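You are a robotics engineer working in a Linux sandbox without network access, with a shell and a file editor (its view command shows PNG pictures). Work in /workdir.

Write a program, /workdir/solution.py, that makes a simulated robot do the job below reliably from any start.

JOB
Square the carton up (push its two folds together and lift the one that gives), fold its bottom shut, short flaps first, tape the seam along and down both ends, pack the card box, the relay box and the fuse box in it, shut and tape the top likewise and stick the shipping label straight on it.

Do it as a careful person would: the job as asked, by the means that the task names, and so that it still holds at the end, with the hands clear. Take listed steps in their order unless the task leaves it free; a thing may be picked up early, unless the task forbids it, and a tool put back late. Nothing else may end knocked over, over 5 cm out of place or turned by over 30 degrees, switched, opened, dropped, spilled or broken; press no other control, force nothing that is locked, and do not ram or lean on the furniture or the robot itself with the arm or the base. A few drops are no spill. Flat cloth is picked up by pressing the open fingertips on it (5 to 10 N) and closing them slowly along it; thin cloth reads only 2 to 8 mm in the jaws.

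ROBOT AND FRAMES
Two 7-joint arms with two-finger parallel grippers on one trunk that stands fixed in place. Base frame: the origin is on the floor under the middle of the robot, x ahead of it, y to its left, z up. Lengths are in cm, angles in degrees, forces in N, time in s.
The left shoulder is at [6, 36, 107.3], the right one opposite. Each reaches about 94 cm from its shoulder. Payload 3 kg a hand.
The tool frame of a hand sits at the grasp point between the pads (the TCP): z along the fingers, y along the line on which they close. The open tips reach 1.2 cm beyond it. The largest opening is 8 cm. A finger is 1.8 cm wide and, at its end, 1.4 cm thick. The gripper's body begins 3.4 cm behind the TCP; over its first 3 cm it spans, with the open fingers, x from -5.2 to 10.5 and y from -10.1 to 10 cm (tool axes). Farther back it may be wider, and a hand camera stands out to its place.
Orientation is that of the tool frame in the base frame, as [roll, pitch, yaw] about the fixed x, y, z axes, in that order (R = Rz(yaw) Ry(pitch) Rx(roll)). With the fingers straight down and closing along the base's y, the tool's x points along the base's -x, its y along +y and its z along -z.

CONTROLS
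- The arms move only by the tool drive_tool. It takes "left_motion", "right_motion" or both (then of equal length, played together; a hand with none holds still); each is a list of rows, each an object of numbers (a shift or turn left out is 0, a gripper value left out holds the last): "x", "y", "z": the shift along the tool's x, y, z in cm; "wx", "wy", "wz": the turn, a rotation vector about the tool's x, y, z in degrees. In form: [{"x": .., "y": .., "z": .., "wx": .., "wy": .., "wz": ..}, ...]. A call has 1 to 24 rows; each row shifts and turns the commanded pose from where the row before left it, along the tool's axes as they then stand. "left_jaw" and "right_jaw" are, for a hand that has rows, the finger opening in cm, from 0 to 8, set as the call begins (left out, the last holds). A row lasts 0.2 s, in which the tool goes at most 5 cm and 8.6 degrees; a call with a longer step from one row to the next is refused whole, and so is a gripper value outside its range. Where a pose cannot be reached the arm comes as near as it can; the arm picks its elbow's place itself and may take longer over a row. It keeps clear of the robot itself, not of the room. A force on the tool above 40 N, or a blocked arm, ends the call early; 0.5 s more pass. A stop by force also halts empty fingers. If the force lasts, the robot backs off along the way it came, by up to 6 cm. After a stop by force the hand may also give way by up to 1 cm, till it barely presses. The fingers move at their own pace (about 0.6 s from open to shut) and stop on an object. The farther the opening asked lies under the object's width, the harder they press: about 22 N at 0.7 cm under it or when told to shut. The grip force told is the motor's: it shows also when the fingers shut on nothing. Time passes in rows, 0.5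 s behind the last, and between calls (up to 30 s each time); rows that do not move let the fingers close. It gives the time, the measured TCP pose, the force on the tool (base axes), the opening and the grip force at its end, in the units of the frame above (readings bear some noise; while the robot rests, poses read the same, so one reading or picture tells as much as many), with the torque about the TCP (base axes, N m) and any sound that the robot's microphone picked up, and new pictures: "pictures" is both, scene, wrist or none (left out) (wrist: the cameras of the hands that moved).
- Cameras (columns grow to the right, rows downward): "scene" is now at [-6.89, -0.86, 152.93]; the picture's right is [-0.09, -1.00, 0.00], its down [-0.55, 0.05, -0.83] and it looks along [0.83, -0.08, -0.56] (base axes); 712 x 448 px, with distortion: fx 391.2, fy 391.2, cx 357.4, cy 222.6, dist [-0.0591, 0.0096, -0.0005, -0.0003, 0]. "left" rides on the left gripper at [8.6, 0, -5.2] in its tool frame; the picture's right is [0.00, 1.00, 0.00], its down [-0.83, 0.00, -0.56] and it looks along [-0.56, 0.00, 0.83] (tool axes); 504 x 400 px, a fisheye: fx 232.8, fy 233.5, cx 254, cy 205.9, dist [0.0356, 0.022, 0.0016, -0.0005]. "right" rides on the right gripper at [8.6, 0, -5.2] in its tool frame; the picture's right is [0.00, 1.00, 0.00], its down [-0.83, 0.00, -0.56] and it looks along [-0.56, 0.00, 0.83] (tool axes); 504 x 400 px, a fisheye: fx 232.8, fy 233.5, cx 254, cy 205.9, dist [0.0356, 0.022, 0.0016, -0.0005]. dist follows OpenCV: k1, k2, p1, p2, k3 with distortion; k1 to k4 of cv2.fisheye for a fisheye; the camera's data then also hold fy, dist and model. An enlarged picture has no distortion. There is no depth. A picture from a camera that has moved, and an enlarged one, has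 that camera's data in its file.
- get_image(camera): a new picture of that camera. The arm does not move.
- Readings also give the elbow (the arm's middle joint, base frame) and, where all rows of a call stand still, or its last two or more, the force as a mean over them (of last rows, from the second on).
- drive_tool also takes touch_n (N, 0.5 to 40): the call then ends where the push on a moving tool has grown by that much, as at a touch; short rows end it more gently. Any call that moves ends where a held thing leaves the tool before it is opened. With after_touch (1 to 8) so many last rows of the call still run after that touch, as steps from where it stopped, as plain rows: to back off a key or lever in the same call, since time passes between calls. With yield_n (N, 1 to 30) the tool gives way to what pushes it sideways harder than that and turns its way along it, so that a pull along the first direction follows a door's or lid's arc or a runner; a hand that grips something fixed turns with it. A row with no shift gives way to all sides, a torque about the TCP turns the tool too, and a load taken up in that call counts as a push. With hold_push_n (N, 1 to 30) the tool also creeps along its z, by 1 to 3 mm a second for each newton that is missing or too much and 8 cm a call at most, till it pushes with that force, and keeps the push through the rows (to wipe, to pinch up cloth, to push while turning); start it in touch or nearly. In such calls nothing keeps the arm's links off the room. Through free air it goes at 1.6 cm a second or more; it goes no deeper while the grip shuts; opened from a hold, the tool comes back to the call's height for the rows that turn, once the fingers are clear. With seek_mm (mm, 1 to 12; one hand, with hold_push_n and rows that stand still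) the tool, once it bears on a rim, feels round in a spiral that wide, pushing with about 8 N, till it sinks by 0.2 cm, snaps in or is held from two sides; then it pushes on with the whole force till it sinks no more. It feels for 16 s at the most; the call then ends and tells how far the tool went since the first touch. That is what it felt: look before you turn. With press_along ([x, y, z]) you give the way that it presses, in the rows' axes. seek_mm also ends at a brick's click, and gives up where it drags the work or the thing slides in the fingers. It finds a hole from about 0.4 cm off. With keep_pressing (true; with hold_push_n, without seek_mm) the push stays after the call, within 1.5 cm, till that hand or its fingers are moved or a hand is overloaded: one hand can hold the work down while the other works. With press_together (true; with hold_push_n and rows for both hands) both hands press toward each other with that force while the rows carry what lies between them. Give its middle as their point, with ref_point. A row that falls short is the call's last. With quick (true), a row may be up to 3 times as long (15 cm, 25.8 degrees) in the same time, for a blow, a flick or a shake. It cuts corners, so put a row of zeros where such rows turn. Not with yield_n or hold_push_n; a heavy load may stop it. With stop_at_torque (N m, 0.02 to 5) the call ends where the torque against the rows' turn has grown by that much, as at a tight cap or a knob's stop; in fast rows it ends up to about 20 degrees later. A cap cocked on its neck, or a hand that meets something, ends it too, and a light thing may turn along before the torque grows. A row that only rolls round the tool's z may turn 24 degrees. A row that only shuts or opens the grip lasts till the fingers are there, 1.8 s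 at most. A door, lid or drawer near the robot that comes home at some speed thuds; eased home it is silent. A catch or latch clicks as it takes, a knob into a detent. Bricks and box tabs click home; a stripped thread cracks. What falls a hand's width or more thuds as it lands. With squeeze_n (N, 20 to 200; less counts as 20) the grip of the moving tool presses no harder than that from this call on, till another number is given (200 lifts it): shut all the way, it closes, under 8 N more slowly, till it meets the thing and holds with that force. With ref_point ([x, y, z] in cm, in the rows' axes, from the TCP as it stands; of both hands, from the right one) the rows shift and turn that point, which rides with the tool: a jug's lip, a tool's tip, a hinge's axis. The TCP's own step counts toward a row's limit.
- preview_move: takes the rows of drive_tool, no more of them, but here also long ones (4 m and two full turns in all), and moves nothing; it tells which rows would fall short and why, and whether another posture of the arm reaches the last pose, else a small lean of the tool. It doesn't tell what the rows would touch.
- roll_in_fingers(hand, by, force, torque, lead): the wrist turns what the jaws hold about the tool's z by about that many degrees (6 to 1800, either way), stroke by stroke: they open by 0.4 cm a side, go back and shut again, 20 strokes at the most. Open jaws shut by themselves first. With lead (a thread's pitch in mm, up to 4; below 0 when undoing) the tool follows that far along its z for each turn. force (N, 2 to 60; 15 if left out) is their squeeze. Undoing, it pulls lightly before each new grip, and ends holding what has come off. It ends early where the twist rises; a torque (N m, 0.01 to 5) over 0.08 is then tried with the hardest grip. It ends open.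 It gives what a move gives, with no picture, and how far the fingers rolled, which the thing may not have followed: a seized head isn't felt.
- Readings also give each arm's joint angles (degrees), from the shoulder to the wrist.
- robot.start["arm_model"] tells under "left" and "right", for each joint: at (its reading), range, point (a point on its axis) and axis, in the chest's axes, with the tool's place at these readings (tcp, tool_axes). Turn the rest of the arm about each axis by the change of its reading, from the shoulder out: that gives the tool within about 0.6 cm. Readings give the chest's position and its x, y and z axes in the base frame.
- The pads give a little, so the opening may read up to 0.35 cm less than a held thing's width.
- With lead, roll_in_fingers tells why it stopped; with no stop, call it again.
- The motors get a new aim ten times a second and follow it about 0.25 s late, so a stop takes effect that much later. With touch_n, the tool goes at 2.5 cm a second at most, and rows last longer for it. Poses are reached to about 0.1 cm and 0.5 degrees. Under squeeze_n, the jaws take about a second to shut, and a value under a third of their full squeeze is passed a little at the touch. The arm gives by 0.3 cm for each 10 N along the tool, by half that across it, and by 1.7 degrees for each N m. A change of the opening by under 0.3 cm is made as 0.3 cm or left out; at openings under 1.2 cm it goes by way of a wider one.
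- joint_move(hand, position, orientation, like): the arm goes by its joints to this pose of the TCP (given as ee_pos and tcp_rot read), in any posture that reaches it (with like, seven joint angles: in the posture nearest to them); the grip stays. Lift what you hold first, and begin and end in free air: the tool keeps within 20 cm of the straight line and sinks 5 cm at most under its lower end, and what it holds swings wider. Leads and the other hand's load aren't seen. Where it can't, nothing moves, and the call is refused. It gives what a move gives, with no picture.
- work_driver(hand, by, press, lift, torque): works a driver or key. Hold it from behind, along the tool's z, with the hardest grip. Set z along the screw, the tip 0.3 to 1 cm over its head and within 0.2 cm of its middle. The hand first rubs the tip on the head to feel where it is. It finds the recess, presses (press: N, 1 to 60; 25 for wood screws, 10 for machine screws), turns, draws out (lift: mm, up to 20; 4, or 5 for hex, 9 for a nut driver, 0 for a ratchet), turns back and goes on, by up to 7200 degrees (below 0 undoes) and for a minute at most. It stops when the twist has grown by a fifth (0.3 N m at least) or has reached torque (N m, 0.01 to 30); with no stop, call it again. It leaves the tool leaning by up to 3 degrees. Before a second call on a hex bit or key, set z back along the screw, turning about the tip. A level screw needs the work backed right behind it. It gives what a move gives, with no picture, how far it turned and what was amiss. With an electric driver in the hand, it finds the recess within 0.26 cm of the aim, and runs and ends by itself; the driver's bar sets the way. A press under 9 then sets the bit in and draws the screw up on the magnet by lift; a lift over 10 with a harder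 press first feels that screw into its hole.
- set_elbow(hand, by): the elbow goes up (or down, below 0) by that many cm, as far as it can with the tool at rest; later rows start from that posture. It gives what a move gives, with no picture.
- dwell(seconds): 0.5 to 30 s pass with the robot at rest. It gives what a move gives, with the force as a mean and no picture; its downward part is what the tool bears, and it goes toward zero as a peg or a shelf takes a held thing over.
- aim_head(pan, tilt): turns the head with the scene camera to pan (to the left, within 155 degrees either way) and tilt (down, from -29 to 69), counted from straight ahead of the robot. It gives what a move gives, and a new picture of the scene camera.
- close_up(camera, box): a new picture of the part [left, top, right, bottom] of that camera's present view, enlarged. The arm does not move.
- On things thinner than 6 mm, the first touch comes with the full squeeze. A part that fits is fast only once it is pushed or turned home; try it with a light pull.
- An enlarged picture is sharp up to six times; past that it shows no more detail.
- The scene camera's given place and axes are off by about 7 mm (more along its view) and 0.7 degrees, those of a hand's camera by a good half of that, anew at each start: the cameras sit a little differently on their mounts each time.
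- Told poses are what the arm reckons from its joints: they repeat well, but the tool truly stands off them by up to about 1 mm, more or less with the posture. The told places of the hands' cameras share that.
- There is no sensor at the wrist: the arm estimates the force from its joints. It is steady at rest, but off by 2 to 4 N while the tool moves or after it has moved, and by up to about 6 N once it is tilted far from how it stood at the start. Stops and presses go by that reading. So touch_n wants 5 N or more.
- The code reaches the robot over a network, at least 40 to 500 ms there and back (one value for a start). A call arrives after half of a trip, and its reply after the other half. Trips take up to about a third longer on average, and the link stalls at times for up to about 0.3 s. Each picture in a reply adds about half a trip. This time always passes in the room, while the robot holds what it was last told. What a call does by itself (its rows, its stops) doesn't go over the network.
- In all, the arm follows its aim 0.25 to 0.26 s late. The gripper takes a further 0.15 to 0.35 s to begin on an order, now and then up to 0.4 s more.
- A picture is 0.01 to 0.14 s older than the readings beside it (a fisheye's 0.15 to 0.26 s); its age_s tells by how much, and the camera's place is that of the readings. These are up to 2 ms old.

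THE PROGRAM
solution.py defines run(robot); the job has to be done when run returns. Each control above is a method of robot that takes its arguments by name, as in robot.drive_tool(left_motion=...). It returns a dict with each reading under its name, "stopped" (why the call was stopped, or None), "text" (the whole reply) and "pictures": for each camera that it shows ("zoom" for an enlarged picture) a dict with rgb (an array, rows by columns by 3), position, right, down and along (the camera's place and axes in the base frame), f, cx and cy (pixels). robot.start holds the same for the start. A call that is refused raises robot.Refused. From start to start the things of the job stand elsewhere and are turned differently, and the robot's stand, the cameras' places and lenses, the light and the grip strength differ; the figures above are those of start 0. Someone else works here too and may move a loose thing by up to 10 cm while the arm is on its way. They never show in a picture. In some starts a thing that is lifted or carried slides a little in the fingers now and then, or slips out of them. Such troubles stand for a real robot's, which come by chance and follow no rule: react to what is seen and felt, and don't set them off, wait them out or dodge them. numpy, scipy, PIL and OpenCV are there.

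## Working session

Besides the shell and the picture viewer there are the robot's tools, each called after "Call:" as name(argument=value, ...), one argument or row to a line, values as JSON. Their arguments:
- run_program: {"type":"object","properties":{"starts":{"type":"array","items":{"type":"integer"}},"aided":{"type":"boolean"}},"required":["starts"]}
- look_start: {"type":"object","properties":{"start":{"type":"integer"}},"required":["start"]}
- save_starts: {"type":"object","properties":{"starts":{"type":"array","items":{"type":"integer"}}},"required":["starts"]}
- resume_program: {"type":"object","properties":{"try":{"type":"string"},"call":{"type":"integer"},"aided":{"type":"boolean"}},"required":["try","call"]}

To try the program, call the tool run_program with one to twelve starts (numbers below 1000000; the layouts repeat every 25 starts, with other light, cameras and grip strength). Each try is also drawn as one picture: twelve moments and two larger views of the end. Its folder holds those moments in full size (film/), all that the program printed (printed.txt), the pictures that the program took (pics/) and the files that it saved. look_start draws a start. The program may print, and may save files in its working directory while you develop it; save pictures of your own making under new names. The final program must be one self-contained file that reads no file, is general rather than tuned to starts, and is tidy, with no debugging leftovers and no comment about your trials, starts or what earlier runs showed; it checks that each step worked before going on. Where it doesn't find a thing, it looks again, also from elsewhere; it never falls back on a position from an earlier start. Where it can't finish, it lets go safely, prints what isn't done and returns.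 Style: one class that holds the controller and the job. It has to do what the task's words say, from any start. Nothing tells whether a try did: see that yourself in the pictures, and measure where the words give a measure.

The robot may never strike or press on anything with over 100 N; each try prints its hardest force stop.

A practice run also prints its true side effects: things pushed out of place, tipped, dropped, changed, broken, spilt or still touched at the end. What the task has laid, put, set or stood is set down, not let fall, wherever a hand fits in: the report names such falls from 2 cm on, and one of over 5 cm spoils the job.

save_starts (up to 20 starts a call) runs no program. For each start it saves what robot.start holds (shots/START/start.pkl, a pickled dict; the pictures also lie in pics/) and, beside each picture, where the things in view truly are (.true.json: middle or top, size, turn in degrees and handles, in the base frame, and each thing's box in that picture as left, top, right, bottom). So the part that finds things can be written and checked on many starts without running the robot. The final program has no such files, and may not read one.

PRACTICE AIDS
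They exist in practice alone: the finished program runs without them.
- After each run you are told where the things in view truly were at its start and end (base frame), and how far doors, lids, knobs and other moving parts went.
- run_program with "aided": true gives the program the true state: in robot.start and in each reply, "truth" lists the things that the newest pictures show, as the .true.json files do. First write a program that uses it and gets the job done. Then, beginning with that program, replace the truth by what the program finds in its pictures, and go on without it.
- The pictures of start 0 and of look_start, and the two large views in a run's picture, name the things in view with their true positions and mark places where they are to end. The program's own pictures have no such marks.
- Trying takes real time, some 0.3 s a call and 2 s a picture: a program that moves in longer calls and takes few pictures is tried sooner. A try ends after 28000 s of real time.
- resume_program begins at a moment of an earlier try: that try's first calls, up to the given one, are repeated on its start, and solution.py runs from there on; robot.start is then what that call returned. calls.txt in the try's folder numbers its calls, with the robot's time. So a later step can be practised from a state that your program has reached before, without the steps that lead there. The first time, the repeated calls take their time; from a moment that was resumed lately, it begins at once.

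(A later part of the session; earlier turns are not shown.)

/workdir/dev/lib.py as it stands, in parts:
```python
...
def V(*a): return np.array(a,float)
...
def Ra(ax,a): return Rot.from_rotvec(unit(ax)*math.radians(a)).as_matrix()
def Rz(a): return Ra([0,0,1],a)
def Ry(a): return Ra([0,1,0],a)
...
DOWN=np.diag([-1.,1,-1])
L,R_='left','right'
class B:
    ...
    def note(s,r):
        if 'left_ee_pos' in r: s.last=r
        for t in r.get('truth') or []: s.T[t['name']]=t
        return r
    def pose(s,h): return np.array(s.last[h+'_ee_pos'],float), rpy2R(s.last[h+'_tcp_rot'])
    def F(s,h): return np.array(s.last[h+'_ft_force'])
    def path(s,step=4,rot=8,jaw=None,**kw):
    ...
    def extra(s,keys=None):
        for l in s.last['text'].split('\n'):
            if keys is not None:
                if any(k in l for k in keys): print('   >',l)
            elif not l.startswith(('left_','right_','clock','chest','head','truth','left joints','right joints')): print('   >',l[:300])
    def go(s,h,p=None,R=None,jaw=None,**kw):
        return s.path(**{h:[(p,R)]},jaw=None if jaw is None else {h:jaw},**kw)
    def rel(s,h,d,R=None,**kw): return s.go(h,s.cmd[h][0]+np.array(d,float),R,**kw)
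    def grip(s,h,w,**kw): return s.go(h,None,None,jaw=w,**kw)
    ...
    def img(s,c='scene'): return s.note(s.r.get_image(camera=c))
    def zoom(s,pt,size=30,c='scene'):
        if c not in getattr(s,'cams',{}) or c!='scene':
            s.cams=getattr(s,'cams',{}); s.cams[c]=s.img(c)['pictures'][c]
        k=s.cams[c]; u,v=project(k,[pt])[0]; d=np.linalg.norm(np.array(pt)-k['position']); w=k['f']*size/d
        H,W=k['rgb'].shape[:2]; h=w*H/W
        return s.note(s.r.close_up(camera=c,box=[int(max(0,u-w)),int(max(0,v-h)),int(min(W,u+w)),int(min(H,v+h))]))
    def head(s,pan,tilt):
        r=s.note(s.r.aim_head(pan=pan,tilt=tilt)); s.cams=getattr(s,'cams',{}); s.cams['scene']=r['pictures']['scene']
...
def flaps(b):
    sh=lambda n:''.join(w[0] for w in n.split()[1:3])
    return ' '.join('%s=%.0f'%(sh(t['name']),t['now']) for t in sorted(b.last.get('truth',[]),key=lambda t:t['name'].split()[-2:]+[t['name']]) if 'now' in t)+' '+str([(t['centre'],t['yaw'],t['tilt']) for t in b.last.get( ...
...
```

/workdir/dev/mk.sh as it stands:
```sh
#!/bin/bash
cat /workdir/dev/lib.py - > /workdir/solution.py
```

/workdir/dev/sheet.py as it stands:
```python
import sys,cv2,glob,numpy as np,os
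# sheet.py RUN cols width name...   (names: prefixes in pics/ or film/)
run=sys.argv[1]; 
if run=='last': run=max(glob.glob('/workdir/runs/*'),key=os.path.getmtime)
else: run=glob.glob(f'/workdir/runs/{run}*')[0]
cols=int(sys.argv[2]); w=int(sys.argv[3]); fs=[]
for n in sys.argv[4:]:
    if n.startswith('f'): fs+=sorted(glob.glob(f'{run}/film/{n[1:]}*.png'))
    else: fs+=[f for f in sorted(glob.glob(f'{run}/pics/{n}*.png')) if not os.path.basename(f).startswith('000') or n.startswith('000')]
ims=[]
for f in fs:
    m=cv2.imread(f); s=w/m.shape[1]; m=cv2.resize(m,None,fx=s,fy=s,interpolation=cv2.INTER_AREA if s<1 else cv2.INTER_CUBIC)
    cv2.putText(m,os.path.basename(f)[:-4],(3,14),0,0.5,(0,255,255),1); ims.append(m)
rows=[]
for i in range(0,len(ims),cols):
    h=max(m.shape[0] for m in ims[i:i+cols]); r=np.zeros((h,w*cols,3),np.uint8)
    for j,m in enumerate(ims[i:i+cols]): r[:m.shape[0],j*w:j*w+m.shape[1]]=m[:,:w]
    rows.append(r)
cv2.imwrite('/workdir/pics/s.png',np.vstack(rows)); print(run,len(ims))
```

```bash
cd /workdir; python3 dev/sheet.py last 4 380 '00[3-9]_scene' '01[0]_scene'; tail -16 runs/011_start10/calls.txt | tr '\n' ';'
dev/mk.sh <<'E'
def run(robot):
    b=B(robot); b.v=False; X=72
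    def show(s): print(s,b.pose(L)[0],b.pose(R_)[0],b.F(L),b.F(R_),flaps(b))
    show('start')
    b.path(right=[(b.cmd[R_][0]+V(0,-2,5),None),(b.cmd[R_][0]+V(0,-12,12),None)],step=1.5,pictures='both'); show('up')
    b.rel(L,[0,4,1],pictures='both'); show('left off')
    for i in range(3):
        b.note(robot.dwell(seconds=10)); b.img('right'); show('dwell')
E
```

```text
26 39.5 s drive_tool;27 41.5 s drive_tool;28 43.0 s drive_tool;29 44.5 s drive_tool;30 46.4 s drive_tool;31 48.3 s drive_tool;32 50.2 s drive_tool;33 52.0 s drive_tool;34 53.9 s drive_tool;35 55.8 s drive_tool;36 57.6 s drive_tool;37 59.2 s drive_tool;38 60.8 s drive_tool;39 62.0 s drive_tool;40 73.0 s dwell;41 73.2 s get_image;Traceback (most recent call last):
  File "/workdir/dev/sheet.py", line 19, in <module>
    cv2.imwrite('/workdir/pics/s.png',np.vstack(rows)); print(run,len(ims))
                                      ~~~~~~~~~^^^^^^
    return _nx.concatenate(arrs, 0, dtype=dtype, casting=casting)
           ~~~~~~~~~~~~~~~^^^^^^^^^^^^^^^^^^^^^^^^^^^^^^^^^^^^^^^
ValueError: need at least one array to concatenate
```

View /workdir/pics/s.png

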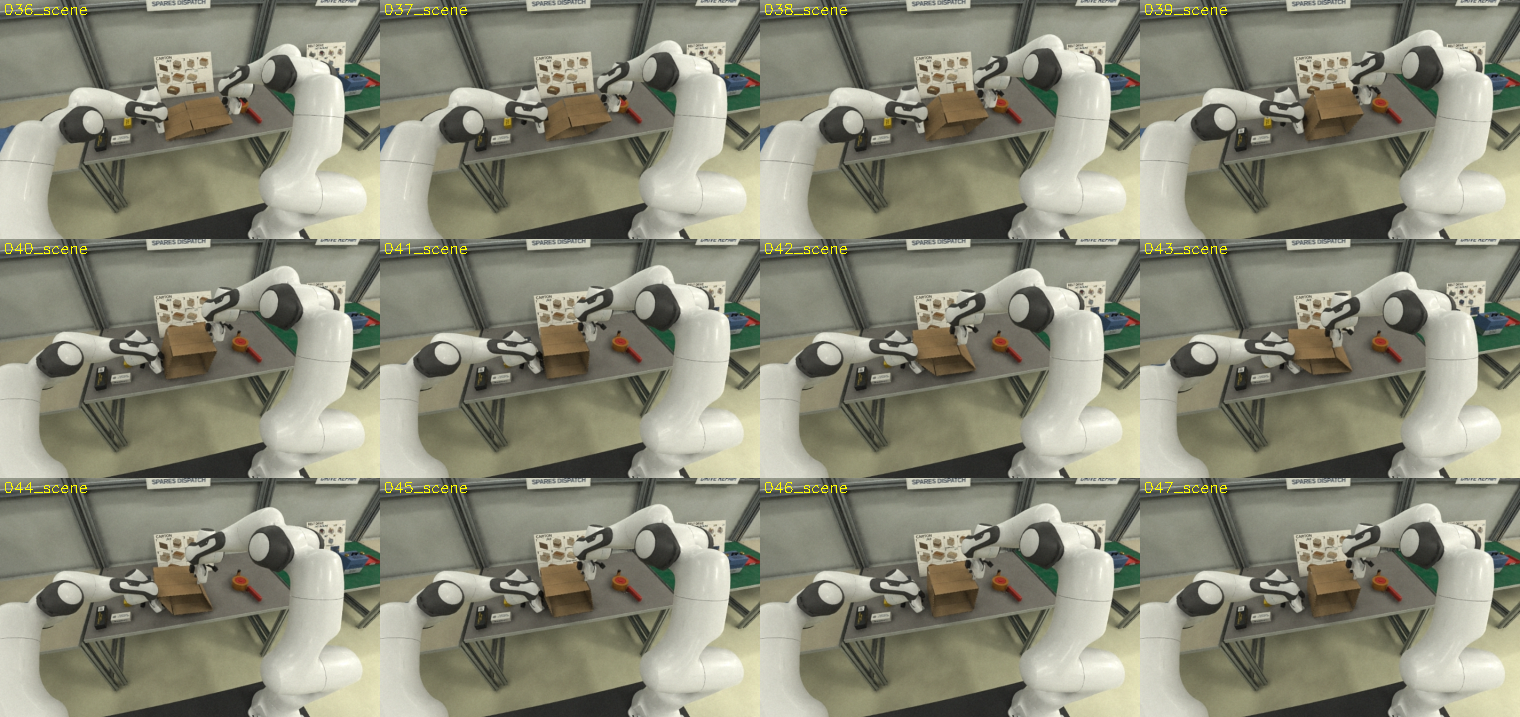

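Call:
resume_program(
  try="011_start10",
  call=35,
  aided=true,
)

```text
start 10: the program ran to its end; ended at 95 s after 8 calls; force stops 0; side effects: sp label is still touched; picture: runs/012_start10/film.png
truly, at the start (base frame, cm): carton middle [73.8, -13.5, 74.2], turned -90.0 degrees; card box middle [68.3, 5.0, 75.8], turned 4.0 degrees; carton inside top [69.3, -13.5, 82.8], turned -90.0 degrees; relay box middle [65.6, 23.7, 75.4], turned 89.0 degrees; fuse box middle [79.4, 20.5, 75.6], turned 2.0 degrees; shipping label middle [86.8, 11.0, 81.5], turned -90.0 degrees; carton back bottom flap middle [64.4, -30.5, 75.2], turned to 0.0 degrees (shut 90.0, open 0.0); carton right bottom flap middle [64.8, -34.0, 74.5], turned to -0.0 degrees (shut 90.0, open 0.0); carton back wall middle [73.8, -30.5, 75.2], turned to 178.0 degrees (shut 90.0, open 0.0); carton front bottom flap middle [64.4, -13.5, 74.2], turned to 0.0 degrees (shut 90.0, open 0.0); carton left bottom flap middle [64.8, -10.0, 74.9], turned to 0.0 degrees (shut 90.0, open 0.0); carton left wall middle [73.8, -10.0, 74.9], turned to 2.0 degrees (shut 90.0, open 0.0); carton back top flap middle [83.2, -30.5, 75.2], turned to 0.0 degrees (shut 90.0, open 0.0); carton front top flap middle [83.2, -13.5, 74.2], turned to 0.0 degrees (shut 90.0, open 0.0); carton left top flap middle [82.8, -10.0, 74.9], turned to 0.0 degrees (shut 90.0, open 0.0); red tape gun middle [75.7, -55.6, 76.9], turned 10.0 degrees
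truly, at the end (base frame, cm): carton middle [75.4, -16.9, 74.2], turned -83.0 degrees; card box middle [68.0, 35.0, 75.8], turned 4.0 degrees; relay box middle [65.6, 23.7, 75.4], turned 89.0 degrees; fuse box middle [79.4, 20.5, 75.6], turned 2.0 degrees; shipping label middle [86.9, 12.8, 82.0], turned -90.0 degrees; carton left wall middle [74.1, -6.9, 82.7], turned to 75.8 degrees (shut 90.0, open 0.0); carton back bottom flap middle [66.6, -22.2, 90.9], turned to 1.5 degrees (shut 90.0, open 0.0); carton back wall middle [75.9, -21.0, 91.0], turned to 104.2 degrees (shut 90.0, open 0.0); carton left bottom flap middle [65.2, -7.9, 82.7], turned to -1.0 degrees (shut 90.0, open 0.0); carton left top flap middle [83.0, -5.7, 82.7], turned to -0.0 degrees (shut 90.0, open 0.0); label feeder middle [89.4, 11.1, 77.7], turned -91.0 degrees; carton right bottom flap middle [68.3, -32.2, 82.5], turned to 0.0 degrees (shut 90.0, open 0.0); carton right wall middle [77.2, -31.0, 82.6], turned to 75.8 degrees (shut 90.0, open 0.0); carton back top flap middle [85.2, -19.8, 91.0], turned to 0.1 degrees (shut 90.0, open 0.0); carton front bottom flap middle [66.1, -18.1, 74.2], turned to -0.0 degrees (shut 90.0, open 0.0); carton front top flap middle [84.7, -15.7, 74.2], turned to 0.1 degrees (shut 90.0, open 0.0)
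truly, parts that move: carton back bottom flap turns from 90 (shut) to 0 (open) degrees: 0 at the start, 0 to 3.4 on the way, 1.5 at the end; carton right bottom flap turns from 90 (shut) to 0 (open) degrees: -0 at the start, -0 to -0 on the way, 0 at the end; carton back wall turns from 90 (shut) to 0 (open) degrees: 178 at the start, 45 to 178 on the way, 104.2 at the end; carton front bottom flap turns from 90 (shut) to 0 (open) degrees: 0 at the start, 0 to 0 on the way, -0 at the end; carton left bottom flap turns from 90 (shut) to 0 (open) degrees: 0 at the start, -1 to 0 on the way, -1 at the end; carton left wall turns from 90 (shut) to 0 (open) degrees: 2 at the start, 2 to 135 on the way, 75.8 at the end; carton back top flap turns from 90 (shut) to 0 (open) degrees: 0 at the start, 0 to 0.1 on the way, 0.1 at the end; carton front top flap turns from 90 (shut) to 0 (open) degrees: 0 at the start, 0 to 0.1 on the way, 0.1 at the end
start [72.41  0.63 75.62] [ 72.17 -19.7   89.62] [ 1.6 19.9 -3.1] [  0.  -33.8  -0.1] bw=45 bb=3 fb=0 lb=-1 rb=-0 lw=135 rw=135 bt=0 ft=0 lt=0 rt=-0 [([74.1, -17.0, 76.3], -90.0, 8)]
   > the left wrist leant on something, up to 27 N
up [71.99 -0.27 75.51] [ 71.96 -30.11 101.35] [2.4 2.1 2.6] [-0.5  1.4 -0.1] bw=104 bb=2 fb=-0 lb=-1 rb=0 lw=76 rw=76 bt=0 ft=0 lt=-0 [([75.4, -16.9, 74.2], -83.0, 0)]
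left off [71.91  3.73 76.68] [ 71.99 -30.1  101.32] [ 1.5 -1.6 -0.6] [ 0.4  0.7 -0.2] bw=104 bb=2 fb=-0 lb=-1 rb=0 lw=76 rw=76 bt=0 ft=0 lt=-0 [([75.4, -16.9, 74.2], -83.0, 0)]
dwell [71.94  3.74 76.69] [ 71.98 -30.09 101.32] [ 1.7 -0.7 -0.9] [ 0.6  0.8 -0.4] bw=104 bb=2 fb=-0 lb=-1 rb=0 lw=76 rw=76 bt=0 ft=0 lt=-0 [([75.4, -16.9, 74.2], -83.0, 0)]
dwell [71.94  3.74 76.69] [ 71.98 -30.09 101.32] [ 1.6 -0.8 -0.9] [ 0.5  0.8 -0.4] bw=104 bb=2 fb=-0 lb=-1 rb=0 lw=76 rw=76 bt=0 ft=0 lt=-0 [([75.4, -16.9, 74.2], -83.0, 0)]
dwell [71.94  3.74 76.69] [ 71.98 -30.09 101.33] [ 1.5 -0.8 -1. ] [ 0.7  0.8 -0.5] bw=104 bb=2 fb=-0 lb=-1 rb=0 lw=76 rw=76 bt=0 ft=0 lt=-0 [([75.4, -16.9, 74.2], -83.0, 0)]
```

```bash
cd /workdir
cat >> dev/lib.py <<'E'
def gtruth(b): return [(t['centre'],t['yaw'],t['tilt'],t.get('handles')) for t in b.last.get('truth',[]) if 'gun' in t['name']]
E
dev/mk.sh <<'E'
def run(robot):
    b=B(robot); b.v=True
    b.head(-12,42)
    beta=15
    Rt=Ry(-beta)@DOWN; tg=V(-5,-1.7,0.2); ro=V(14.15,-5.05,0)
    G0=Rz(10); c=V(75.7,-55.6,76.9); gp=c+G0@tg
    def gun(p,phi,w=V(0,-1,0),n=V(0,0,-1)):
        u=Ra(w,-phi)@n; G=np.stack([u,np.cross(w,u),w],1); return np.array(p,float)+G@(tg-ro),G@Rt
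    b.path(right=[(gp+V(0,0,12),G0@Rt),(gp+V(0,0,3),G0@Rt)],left=[([50,20,105],DOWN)],jaw={R_:4.5})
    b.go(R_,gp,step=1.5); b.grip(R_,0); b.rel(R_,[0,0,0]); print(b.last['text'][-400:])
    b.rel(R_,[0,0,3],step=1,pictures='wrist'); print(gtruth(b))
    b.rel(R_,[-5,5,22],step=3,pictures='both'); print(gtruth(b))
    b.go(R_,*gun([78,-24,84],0),pictures='both'); print(gtruth(b),b.last['right_joint angles'])
    b.go(L,[66,-6,84],Rz(-90)@Ry(-15)@DOWN); b.go(L,[66,-6,76.1],step=1)
    b.go(R_,*gun([78,-24,77.5],0),step=2); b.zoom([78,-24,80],15); print('n',robot._n)
    for z in (76.7,76.5,76.3): b.go(R_,*gun([78,-24,z],0),step=.3)
    b.zoom([78,-24,80],12); b.img(L)
    for x in (77,75,72,68,64): b.go(R_,*gun([x,-24,76.3],0),step=.7); b.zoom([72,-24,78],14)
    b.img(L); print(gtruth(b))
E
```

```text
(no output)
```

Call:
run_program(
  starts=[10],
  aided=true,
)

```text
start 10: the program ran to its end; ended at 38 s after 28 calls; force stops 0; side effects: sp carton left is still touched; sp carton left bottom is still touched; sp gun is still touched; picture: runs/013_start10/film.png
truly, at the start (base frame, cm): carton middle [73.8, -13.5, 74.2], turned -90.0 degrees; card box middle [68.3, 5.0, 75.8], turned 4.0 degrees; carton inside top [69.3, -13.5, 82.8], turned -90.0 degrees; relay box middle [65.6, 23.7, 75.4], turned 89.0 degrees; fuse box middle [79.4, 20.5, 75.6], turned 2.0 degrees; shipping label middle [86.8, 11.0, 81.5], turned -90.0 degrees; carton back bottom flap middle [64.4, -30.5, 75.2], turned to 0.0 degrees (shut 90.0, open 0.0); carton right bottom flap middle [64.8, -34.0, 74.5], turned to -0.0 degrees (shut 90.0, open 0.0); carton back wall middle [73.8, -30.5, 75.2], turned to 178.0 degrees (shut 90.0, open 0.0); carton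 front bottom flap middle [64.4, -13.5, 74.2], turned to 0.0 degrees (shut 90.0, open 0.0); carton left bottom flap middle [64.8, -10.0, 74.9], turned to 0.0 degrees (shut 90.0, open 0.0); carton left wall middle [73.8, -10.0, 74.9], turned to 2.0 degrees (shut 90.0, open 0.0); carton back top flap middle [83.2, -30.5, 75.2], turned to 0.0 degrees (shut 90.0, open 0.0); carton front top flap middle [83.2, -13.5, 74.2], turned to 0.0 degrees (shut 90.0, open 0.0); carton left top flap middle [82.8, -10.0, 74.9], turned to 0.0 degrees (shut 90.0, open 0.0); red tape gun middle [75.7, -55.6, 76.9], turned 10.0 degrees
truly, at the end (base frame, cm): carton middle [73.8, -13.5, 74.2], turned -90.0 degrees; card box middle [68.3, 5.0, 75.8], turned 4.0 degrees; carton inside top [69.3, -13.5, 82.8], turned -90.0 degrees; relay box middle [65.6, 23.7, 75.4], turned 89.0 degrees; fuse box middle [79.4, 20.5, 75.6], turned 2.0 degrees; carton left bottom flap middle [64.8, -10.0, 74.8], turned to 0.3 degrees (shut 90.0, open 0.0); red tape gun middle [69.0, -23.3, 90.7], turned 92.0 degrees; carton front bottom flap middle [64.4, -13.5, 74.2], turned to 0.0 degrees (shut 90.0, open 0.0); carton left wall middle [73.8, -10.0, 74.9], turned to 2.0 degrees (shut 90.0, open 0.0); carton left top flap middle [82.8, -10.0, 74.9], turned to 0.0 degrees (shut 90.0, open 0.0); carton front top flap middle [83.2, -13.5, 74.2], turned to 0.0 degrees (shut 90.0, open 0.0); carton back bottom flap middle [64.4, -30.5, 75.1], turned to 0.5 degrees (shut 90.0, open 0.0); carton back wall middle [73.8, -30.5, 75.2], turned to 178.0 degrees (shut 90.0, open 0.0); carton right bottom flap middle [64.8, -34.0, 74.5], turned to -0.1 degrees (shut 90.0, open 0.0); carton back top flap middle [83.2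, -30.5, 75.2], turned to 0.0 degrees (shut 90.0, open 0.0); label feeder middle [89.4, 11.0, 77.7], turned -90.0 degrees
truly, parts that move: carton back bottom flap turns from 90 (shut) to 0 (open) degrees: 0 at the start, 0 to 0.5 on the way, 0.5 at the end; carton right bottom flap turns from 90 (shut) to 0 (open) degrees: -0 at the start, -0.1 to -0 on the way, -0.1 at the end; carton back wall turns from 90 (shut) to 0 (open) degrees: 178 at the start, 178 to 178 on the way, 178 at the end; carton front bottom flap turns from 90 (shut) to 0 (open) degrees: 0 at the start, 0 to 0 on the way, 0 at the end; carton left bottom flap turns from 90 (shut) to 0 (open) degrees: 0 at the start, 0 to 0.3 on the way, 0.3 at the end; carton left wall turns from 90 (shut) to 0 (open) degrees: 2 at the start, 2 to 2 on the way, 2 at the end; carton back top flap turns from 90 (shut) to 0 (open) degrees: 0 at the start, 0 to 0 on the way, 0 at the end; carton front top flap turns from 90 (shut) to 0 (open) degrees: 0 at the start, 0 to 0 on the way, 0 at the end
.2 F [1.1 0.3 0.2] M [-0.02, -0.01, 0.04] w 4.5 0.0
#5 r at [ 71.07 -58.18  77.12] err [-0.   -0.04  0.02] 0.2 F [-1.2 -0.5  1.8] M [0.12, -0.01, 0.16] w 2.2 30.2
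#6 r at [ 71.07 -58.17  77.12] err [-0.   -0.03  0.02] 0.3 F [-0.8  0.2  1.7] M [0.21, -0.2, 0.23] w 2.2 29.9
orce: [0.86, -0.72, 0.46]
right_moment: [0.21, -0.2, 0.23]
right_grip_width: 2.2
right_finger_force: 29.9
right_joint angles: [-22.2, 45.5, 3.6, 102.3, 13.9, 19.9, -42.4]
right_elbow: [32.39, -46.19, 123.61]
right joints allow a turn about the tool's z of: [190.0, -210.0]
chest position: [0.0, 0.0, 107.3]
chest axes: [[1.0, 0.0, 0.0], [0.0, 1.0, 0.0], [0.0, 0.0, 1.0]]
head pan, tilt: [-11.9, 42.0]
#7 r at [ 70.98 -58.17  80.11] err [-0.09 -0.03  0.01] 0.3 F [ 0.6  0.2 -4. ] M [-0.12, 0.28, -0.03] w 2.2 30.3
[([75.6, -55.6, 79.9], 10.0, 0, [[66.7, -58.9, 79.9]])]
#8 r at [ 66.01 -53.14 102.12] err [-0.06  0.    0.02] 0.2 F [ 1.3 -0.6 -5.3] M [-0.23, 0.41, -0.02] w 2.2 30.2
[([70.6, -50.6, 101.3], 10.0, 7, [[61.7, -53.9, 102.4]])]
#9 r at [ 81.36 -24.2  103.13] err [ 0.01  0.   -0.02] 0.3 F [ 1.   0.8 -4.5] M [-0.08, 0.14, 0.21] w 2.2 30.6
[([83.1, -23.3, 98.3], 90.0, 97, [[81.4, -24.4, 107.6]])] [-15.2, 51.4, 15.5, 65.2, 63.2, 83.7, 65.8]
#10 l at [65.93 -6.03 84.  ] err [-0.07 -0.03  0.  ] 0.0 F [ 1.5  1.4 -1.6] M [-0.13, 0.21, 0.04] w 8.0 0.1
#11 l at [66.   -5.98 76.28] err [0.   0.02 0.18] 0.2 F [-0.6  1.1  3.7] M [0.07, -0.12, 0.3] w 8.0 0.0
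#12 r at [ 81.3  -24.17  96.68] err [-0.05  0.03  0.03] 0.2 F [ 1.5  0.3 -4.4] M [-0.05, 0.23, 0.26] w 2.2 29.1
n 13
#14 r at [ 81.26 -24.25  95.77] err [-0.09 -0.05 -0.08] 0.2 F [ 1.2  1.  -4.2] M [0.0, 0.24, 0.29] w 2.2 30.8
#15 r at [ 81.26 -24.23  95.6 ] err [-0.09 -0.03 -0.05] 0.2 F [ 0.9  1.2 -4.3] M [-0.09, 0.24, 0.36] w 2.2 29.9
#16 r at [ 81.35 -24.25  95.52] err [ 0.   -0.05  0.07] 0.3 F [ 0.9  1.1 -1.5] M [0.05, 0.27, 0.32] w 2.18 30.5
#19 r at [ 80.28 -24.25  95.52] err [-0.07 -0.05  0.07] 0.3 F [ 3.3  1.1 -0.8] M [0.17, 0.28, 0.46] w 2.18 30.0
#21 r at [ 78.28 -24.17  95.51] err [-0.07  0.03  0.06] 0.3 F [ 3.5  1.7 -1. ] M [0.19, 0.32, 0.47] w 2.18 30.6
#23 r at [ 75.28 -24.2   95.54] err [-0.07  0.    0.09] 0.3 F [ 1.6  1.7 -1.5] M [0.28, 0.22, 0.18] w 2.18 30.0
#25 r at [ 71.23 -24.25  95.53] err [-0.12 -0.05  0.08] 0.5 F [2.4 2.1 1.9] M [0.19, 0.51, 0.36] w 2.18 30.2
#27 r at [ 67.26 -24.21  95.51] err [-0.09 -0.01  0.06] 0.3 F [3.1 1.5 0.4] M [0.15, 0.43, 0.17] w 2.18 30.2
[([69.0, -23.3, 90.7], 92.0, 97, [[67.3, -24.4, 100.0]])]
```

```bash
cd /workdir; cat $(ls -td runs/*|head -1)/printed.txt | cut -c1-200 | head -24; python3 dev/sheet.py last 3 500 '*zoom' '*left'
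```

```text
#3 l at [ 49.95  20.02 105.02] err [-0.05  0.02  0.02] 0.0 F [ 1.2 -0.3 -2.1] M [0.16, 0.15, -0.13] w 8.0 0.0
#3 r at [ 71.12 -58.15  80.16] err [ 0.05 -0.01  0.06] 0.1 F [ 0.6 -0.1  0.5] M [0.02, -0.04, -0.05] w 4.5 0.1
#4 r at [ 71.08 -58.17  77.12] err [ 0.01 -0.03  0.02] 0.2 F [1.1 0.3 0.2] M [-0.02, -0.01, 0.04] w 4.5 0.0
#5 r at [ 71.07 -58.18  77.12] err [-0.   -0.04  0.02] 0.2 F [-1.2 -0.5  1.8] M [0.12, -0.01, 0.16] w 2.2 30.2
#6 r at [ 71.07 -58.17  77.12] err [-0.   -0.03  0.02] 0.3 F [-0.8  0.2  1.7] M [0.21, -0.2, 0.23] w 2.2 29.9
orce: [0.86, -0.72, 0.46]
right_moment: [0.21, -0.2, 0.23]
right_grip_width: 2.2
right_finger_force: 29.9
right_joint angles: [-22.2, 45.5, 3.6, 102.3, 13.9, 19.9, -42.4]
right_elbow: [32.39, -46.19, 123.61]
right joints allow a turn about the tool's z of: [190.0, -210.0]
chest position: [0.0, 0.0, 107.3]
chest axes: [[1.0, 0.0, 0.0], [0.0, 1.0, 0.0], [0.0, 0.0, 1.0]]
head pan, tilt: [-11.9, 42.0]
#7 r at [ 70.98 -58.17  80.11] err [-0.09 -0.03  0.01] 0.3 F [ 0.6  0.2 -4. ] M [-0.12, 0.28, -0.03] w 2.2 30.3
[([75.6, -55.6, 79.9], 10.0, 0, [[66.7, -58.9, 79.9]])]
#8 r at [ 66.01 -53.14 102.12] err [-0.06  0.    0.02] 0.2 F [ 1.3 -0.6 -5.3] M [-0.23, 0.41, -0.02] w 2.2 30.2
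[([70.6, -50.6, 101.3], 10.0, 7, [[61.7, -53.9, 102.4]])]
#9 r at [ 81.36 -24.2  103.13] err [ 0.01  0.   -0.02] 0.3 F [ 1.   0.8 -4.5] M [-0.08, 0.14, 0.21] w 2.2 30.6
[([83.1, -23.3, 98.3], 90.0, 97, [[81.4, -24.4, 107.6]])] [-15.2, 51.4, 15.5, 65.2, 63.2, 83.7, 65.8]
#10 l at [65.93 -6.03 84.  ] err [-0.07 -0.03  0.  ] 0.0 F [ 1.5  1.4 -1.6] M [-0.13, 0.21, 0.04] w 8.0 0.1
#11 l at [66.   -5.98 76.28] err [0.   0.02 0.18] 0.2 F [-0.6  1.1  3.7] M [0.07, -0.12, 0.3] w 8.0 0.0
#12 r at [ 81.3  -24.17  96.68] err [-0.05  0.03  0.03] 0.2 F [ 1.5  0.3 -4.4] M [-0.05, 0.23, 0.26] w 2.2 29.1
/workdir/runs/013_start10 9
```

View /workdir/pics/s.png

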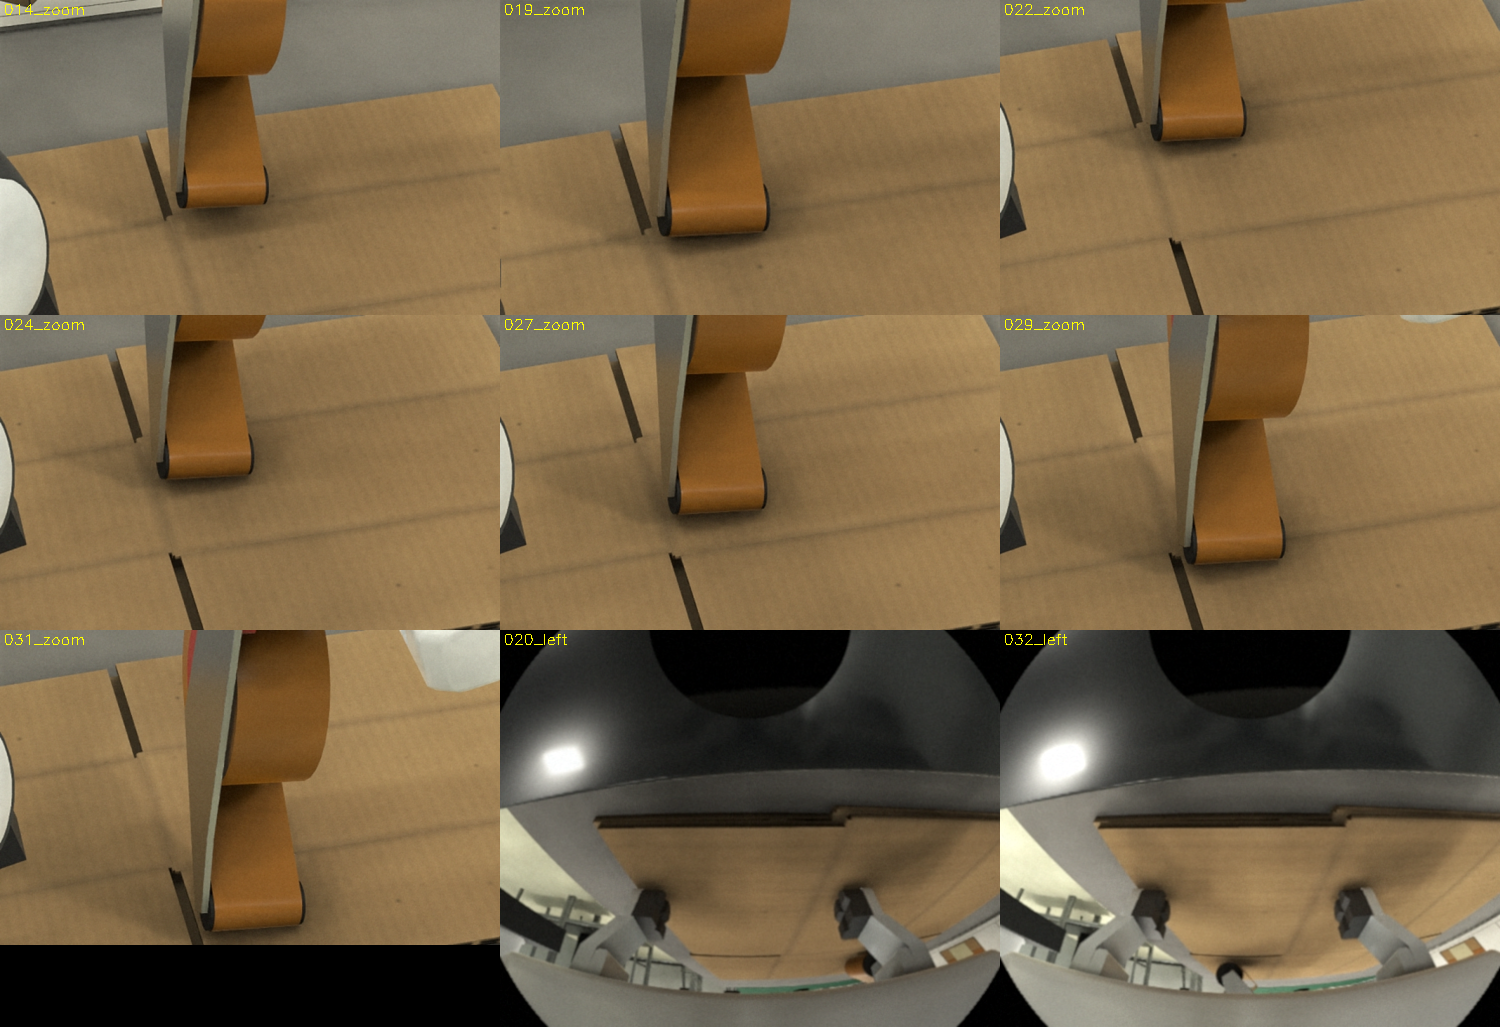

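```bash
cd /workdir; cat >> dev/lib.py <<'E'
def gunfn(beta,tg=V(-5,-1.7,0.2),flip=False):
    Rt=Ry(-beta)@(Rz(180) if flip else np.eye(3))@DOWN; ro=V(14.15,-5.05,0)
    def gun(p,phi,w=V(0,-1,0),n=V(0,0,-1)):
        u=Ra(w,-phi)@n; G=np.stack([u,np.cross(w,u),w],1); return np.array(p,float)+G@(tg-ro),G@Rt
    return gun
E
dev/mk.sh <<'E'
def run(robot):
    b=B(robot); b.v=True; gun=gunfn(22)
    b.go(R_,*gun([78,-26,77.5],0),step=2)
    for z in (76.6,76.3,76.0,75.8): b.go(R_,*gun([78,-26,z],0),step=.3)
    print('n',robot._n)
    for x in (77,75,72): b.go(R_,*gun([x,-26,75.8],0),step=.7)
    b.zoom([74,-26,78],12); print(gtruth(b))
    b.go(R_,*gun([72,-26,79],0),step=.7); b.zoom([74,-26,78],12); b.img(L)
E
```

```text
(no output)
```

Call:
resume_program(
  try="013_start10",
  call=11,
  aided=true,
)

```text
start 10: the program ran to its end; ended at 37 s after 13 calls; force stops 0; side effects: sp carton left is still touched; sp carton left bottom is still touched; sp gun is still touched; picture: runs/014_start10/film.png
truly, at the start (base frame, cm): carton middle [73.8, -13.5, 74.2], turned -90.0 degrees; card box middle [68.3, 5.0, 75.8], turned 4.0 degrees; carton inside top [69.3, -13.5, 82.8], turned -90.0 degrees; relay box middle [65.6, 23.7, 75.4], turned 89.0 degrees; fuse box middle [79.4, 20.5, 75.6], turned 2.0 degrees; shipping label middle [86.8, 11.0, 81.5], turned -90.0 degrees; carton back bottom flap middle [64.4, -30.5, 75.2], turned to 0.0 degrees (shut 90.0, open 0.0); carton right bottom flap middle [64.8, -34.0, 74.5], turned to -0.0 degrees (shut 90.0, open 0.0); carton back wall middle [73.8, -30.5, 75.2], turned to 178.0 degrees (shut 90.0, open 0.0); carton front bottom flap middle [64.4, -13.5, 74.2], turned to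 0.0 degrees (shut 90.0, open 0.0); carton left bottom flap middle [64.8, -10.0, 74.9], turned to 0.0 degrees (shut 90.0, open 0.0); carton left wall middle [73.8, -10.0, 74.9], turned to 2.0 degrees (shut 90.0, open 0.0); carton back top flap middle [83.2, -30.5, 75.2], turned to 0.0 degrees (shut 90.0, open 0.0); carton front top flap middle [83.2, -13.5, 74.2], turned to 0.0 degrees (shut 90.0, open 0.0); carton left top flap middle [82.8, -10.0, 74.9], turned to 0.0 degrees (shut 90.0, open 0.0); red tape gun middle [75.7, -55.6, 76.9], turned 10.0 degrees
truly, at the end (base frame, cm): carton middle [73.8, -13.5, 74.2], turned -90.0 degrees; card box middle [68.3, 5.0, 75.8], turned 4.0 degrees; carton inside top [69.3, -13.5, 82.8], turned -90.0 degrees; relay box middle [65.6, 23.7, 75.4], turned 89.0 degrees; fuse box middle [79.4, 20.5, 75.6], turned 2.0 degrees; carton left bottom flap middle [64.8, -10.0, 74.8], turned to 0.3 degrees (shut 90.0, open 0.0); red tape gun middle [77.1, -25.9, 93.2], turned -123.0 degrees; carton front bottom flap middle [64.4, -13.5, 74.2], turned to -0.0 degrees (shut 90.0, open 0.0); carton left wall middle [73.8, -10.0, 74.9], turned to 2.0 degrees (shut 90.0, open 0.0); carton left top flap middle [82.8, -10.0, 74.9], turned to 0.0 degrees (shut 90.0, open 0.0); carton front top flap middle [83.2, -13.5, 74.2], turned to 0.0 degrees (shut 90.0, open 0.0); carton back wall middle [73.8, -30.5, 75.2], turned to 178.0 degrees (shut 90.0, open 0.0); carton back bottom flap middle [64.4, -30.5, 75.2], turned to 0.0 degrees (shut 90.0, open 0.0); carton back top flap middle [83.2, -30.5, 75.2], turned to 0.0 degrees (shut 90.0, open 0.0); carton right bottom flap middle [64.8, -34.0, 74.5], turned to -0.0 degrees (shut 90.0, open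 0.0); label feeder middle [89.4, 11.0, 77.7], turned -90.0 degrees
truly, parts that move: carton back bottom flap turns from 90 (shut) to 0 (open) degrees: 0 at the start, 0 to 0 on the way, 0 at the end; carton right bottom flap turns from 90 (shut) to 0 (open) degrees: -0 at the start, -0 to -0 on the way, -0 at the end; carton back wall turns from 90 (shut) to 0 (open) degrees: 178 at the start, 178 to 178 on the way, 178 at the end; carton front bottom flap turns from 90 (shut) to 0 (open) degrees: 0 at the start, 0 to 0 on the way, -0 at the end; carton left bottom flap turns from 90 (shut) to 0 (open) degrees: 0 at the start, 0 to 0.3 on the way, 0.3 at the end; carton left wall turns from 90 (shut) to 0 (open) degrees: 2 at the start, 2 to 2 on the way, 2 at the end; carton back top flap turns from 90 (shut) to 0 (open) degrees: 0 at the start, 0 to 0 on the way, 0 at the end; carton front top flap turns from 90 (shut) to 0 (open) degrees: 0 at the start, 0 to 0 on the way, 0 at the end
#2 r at [ 81.35 -26.16  96.61] err [ 0.    0.04 -0.04] 0.2 F [ 1.2  1.6 -4.7] M [0.0, 0.1, 0.24] w 2.2 30.0
#3 r at [ 81.33 -26.16  95.75] err [-0.02  0.04  0.  ] 0.1 F [ 1.   1.2 -4.3] M [-0.1, 0.27, 0.22] w 2.2 30.2
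#4 r at [ 81.31 -26.25  95.53] err [-0.04 -0.05  0.08] 0.1 F [ 1.3  1.1 -2. ] M [0.02, 0.36, 0.38] w 2.18 30.0
#5 r at [ 81.35 -26.25  95.52] err [ 0.   -0.05  0.37] 0.2 F [1.8 1.2 4.3] M [0.01, 0.47, 0.4] w 2.18 30.1
#6 r at [ 81.4  -26.26  95.48] err [ 0.05 -0.06  0.53] 0.3 F [2.1 0.8 8.7] M [-0.13, 0.55, 0.35] w 2.18 30.5
n 6
#7 r at [ 80.43 -26.14  95.52] err [0.08 0.06 0.57] 0.2 F [3.5 1.9 7.5] M [0.02, 0.31, 0.22] w 2.18 29.9
#8 r at [ 78.43 -26.28  95.5 ] err [ 0.08 -0.08  0.55] 0.4 F [3.5 1.8 8.3] M [0.04, 0.36, 0.34] w 2.18 29.3
#9 r at [ 75.38 -26.24  95.5 ] err [ 0.03 -0.04  0.55] 0.5 F [2.8 1.1 8.6] M [0.34, 0.73, 0.14] w 2.18 29.5
[([77.1, -25.9, 90.6], 179.0, 90, [[75.5, -25.9, 100.0]])]
#12 r at [ 75.31 -26.17  98.1 ] err [-0.04  0.03 -0.05] 0.1 F [ 1.5  1.2 -5.8] M [0.07, 0.08, 0.23] w 2.2 30.3
```

```bash
cd /workdir; python3 dev/sheet.py last 3 500 '*zoom' '*left'
```

```text
/workdir/runs/014_start10 3
```

View /workdir/pics/s.png

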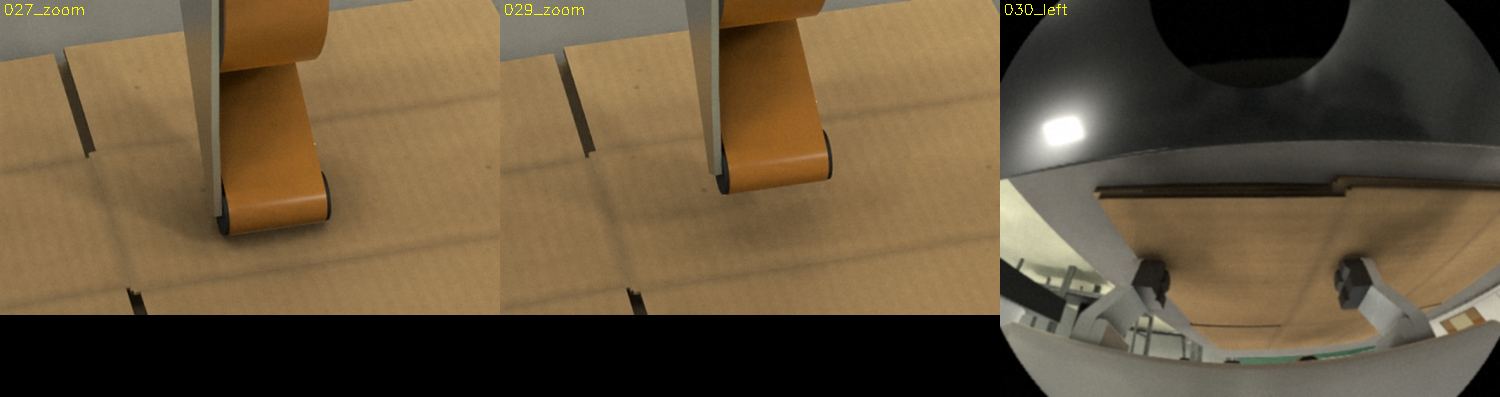

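```bash
cd /workdir; dev/mk.sh <<'E'
def run(robot):
    b=B(robot); b.v=False; gun=gunfn(22)
    def trial(phi,x0,x1,y,z=76.1):
        b.go(R_,*gun([x0,y,79],phi),step=2); b.go(R_,*gun([x0,y,z],phi),step=.5); f=b.F(R_); b.rel(R_,[0,0,0])
        b.go(R_,*gun([x1,y,z],phi),step=.7); print(phi,x0,x1,f,b.F(R_),b.pose(R_)[0]-b.cmd[R_][0]); b.zoom([70,y,78],13)
        b.go(R_,*gun([x1,y,79],phi),step=1); print('  up',b.F(R_),gtruth(b)); b.extra()
    trial(0,66,74,-26)
    trial(-40,78,70,-26)
    trial(-70,78,70,-26)
    trial(25,72,65,-26)
    trial(40,68,63,-26)
    b.zoom([70,-26,78],13)
E
```

```text
(no output)
```

Call:
resume_program(
  try="013_start10",
  call=11,
  aided=true,
)

```text
start 10: the program ran to its end; ended at 72 s after 32 calls; force stops 0; side effects: sp carton left is still touched; sp carton left bottom is still touched; sp gun is still touched; picture: runs/015_start10/film.png
truly, at the start (base frame, cm): carton middle [73.8, -13.5, 74.2], turned -90.0 degrees; card box middle [68.3, 5.0, 75.8], turned 4.0 degrees; carton inside top [69.3, -13.5, 82.8], turned -90.0 degrees; relay box middle [65.6, 23.7, 75.4], turned 89.0 degrees; fuse box middle [79.4, 20.5, 75.6], turned 2.0 degrees; shipping label middle [86.8, 11.0, 81.5], turned -90.0 degrees; carton back bottom flap middle [64.4, -30.5, 75.2], turned to 0.0 degrees (shut 90.0, open 0.0); carton right bottom flap middle [64.8, -34.0, 74.5], turned to -0.0 degrees (shut 90.0, open 0.0); carton back wall middle [73.8, -30.5, 75.2], turned to 178.0 degrees (shut 90.0, open 0.0); carton front bottom flap middle [64.4, -13.5, 74.2], turned to 0.0 degrees (shut 90.0, open 0.0); carton left bottom flap middle [64.8, -10.0, 74.9], turned to 0.0 degrees (shut 90.0, open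 0.0); carton left wall middle [73.8, -10.0, 74.9], turned to 2.0 degrees (shut 90.0, open 0.0); carton back top flap middle [83.2, -30.5, 75.2], turned to 0.0 degrees (shut 90.0, open 0.0); carton front top flap middle [83.2, -13.5, 74.2], turned to 0.0 degrees (shut 90.0, open 0.0); carton left top flap middle [82.8, -10.0, 74.9], turned to 0.0 degrees (shut 90.0, open 0.0); red tape gun middle [75.7, -55.6, 76.9], turned 10.0 degrees
truly, at the end (base frame, cm): carton middle [73.8, -13.5, 74.2], turned -90.0 degrees; card box middle [68.3, 5.0, 75.8], turned 4.0 degrees; carton inside top [69.4, -13.5, 82.8], turned -90.0 degrees; relay box middle [65.6, 23.7, 75.4], turned 89.0 degrees; fuse box middle [79.4, 20.5, 75.6], turned 2.0 degrees; carton left bottom flap middle [64.8, -10.0, 74.8], turned to 0.3 degrees (shut 90.0, open 0.0); red tape gun middle [76.4, -26.4, 87.0], turned -168.0 degrees; carton front bottom flap middle [64.4, -13.5, 74.2], turned to -0.0 degrees (shut 90.0, open 0.0); carton left wall middle [73.8, -10.0, 74.9], turned to 2.0 degrees (shut 90.0, open 0.0); carton left top flap middle [82.8, -10.0, 74.9], turned to 0.0 degrees (shut 90.0, open 0.0); carton back wall middle [73.8, -30.5, 75.2], turned to 178.0 degrees (shut 90.0, open 0.0); carton back top flap middle [83.2, -30.5, 75.1], turned to 0.4 degrees (shut 90.0, open 0.0); carton front top flap middle [83.2, -13.5, 74.2], turned to 0.1 degrees (shut 90.0, open 0.0); carton back bottom flap middle [64.4, -30.5, 75.1], turned to 0.4 degrees (shut 90.0, open 0.0); carton right bottom flap middle [64.8, -34.0, 74.5], turned to -0.1 degrees (shut 90.0, open 0.0); label feeder middle [89.4, 11.0, 77.7], turned -90.0 degrees
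truly, parts that move: carton back bottom flap turns from 90 (shut) to 0 (open) degrees: 0 at the start, 0 to 0.5 on the way, 0.4 at the end; carton right bottom flap turns from 90 (shut) to 0 (open) degrees: -0 at the start, -0.1 to -0 on the way, -0.1 at the end; carton back wall turns from 90 (shut) to 0 (open) degrees: 178 at the start, 178 to 178 on the way, 178 at the end; carton front bottom flap turns from 90 (shut) to 0 (open) degrees: 0 at the start, 0 to 0 on the way, -0 at the end; carton left bottom flap turns from 90 (shut) to 0 (open) degrees: 0 at the start, 0 to 0.3 on the way, 0.3 at the end; carton left wall turns from 90 (shut) to 0 (open) degrees: 2 at the start, 2 to 2 on the way, 2 at the end; carton back top flap turns from 90 (shut) to 0 (open) degrees: 0 at the start, 0 to 0.4 on the way, 0.4 at the end; carton front top flap turns from 90 (shut) to 0 (open) degrees: 0 at the start, 0 to 0.1 on the way, 0.1 at the end
0 66 74 [2.4 1.3 4. ] [-0.6  0.6  2.7] [ 0.03 -0.01  0.28]
  up [ 1.3  1.2 -4.8] [([79.1, -25.8, 93.2], -91.0, 90, [[77.3, -25.8, 102.6]])]
-40 78 70 [1.1 1.9 2.9] [3.4 0.6 1.2] [-0.02  0.    0.17]
  up [ 1.9  0.6 -6.2] [([64.7, -25.8, 93.2], -1.0, 90, [[57.4, -25.8, 99.3]])]
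-70 78 70 [ 2.1  0.1 -0.6] [ 2.5 -0.3  0.7] [-0.01  0.08  0.1 ]
  up [ 2.1  0.7 -4.4] [([58.4, -25.7, 88.6], 0.0, 90, [[49.0, -25.7, 90.2]])]
25 72 65 [0.1 0.4 1.6] [2.1 3.1 1.9] [-0.53 -0.06 -0.1 ]
  up [ 1.7  2.2 -4.3] [([75.4, -26.4, 89.9], -162.0, 83, [[77.5, -25.2, 99.1]])]
   > right hand out of reach, approached as far as the arm can: row 4 (row 4: the arm is stretched; short by 1.7 cm and 3.0 degrees)
   > right hand out of reach, approached as far as the arm can: row 1 (row 1: the arm is stretched; short by 0.3 cm and 0.0 degrees)
40 68 63 [ 1.2  1.8 -4.1] [ 2.2  1.2 -1. ] [ 0.   -0.01  0.14]
  up [ 2.1  2.1 -6.4] [([76.4, -26.4, 87.0], -168.0, 84, [[81.0, -25.2, 95.2]])]
```

```bash
cd /workdir; python3 dev/sheet.py last 3 500 '*zoom' '*left'
```

```text
/workdir/runs/015_start10 6
```

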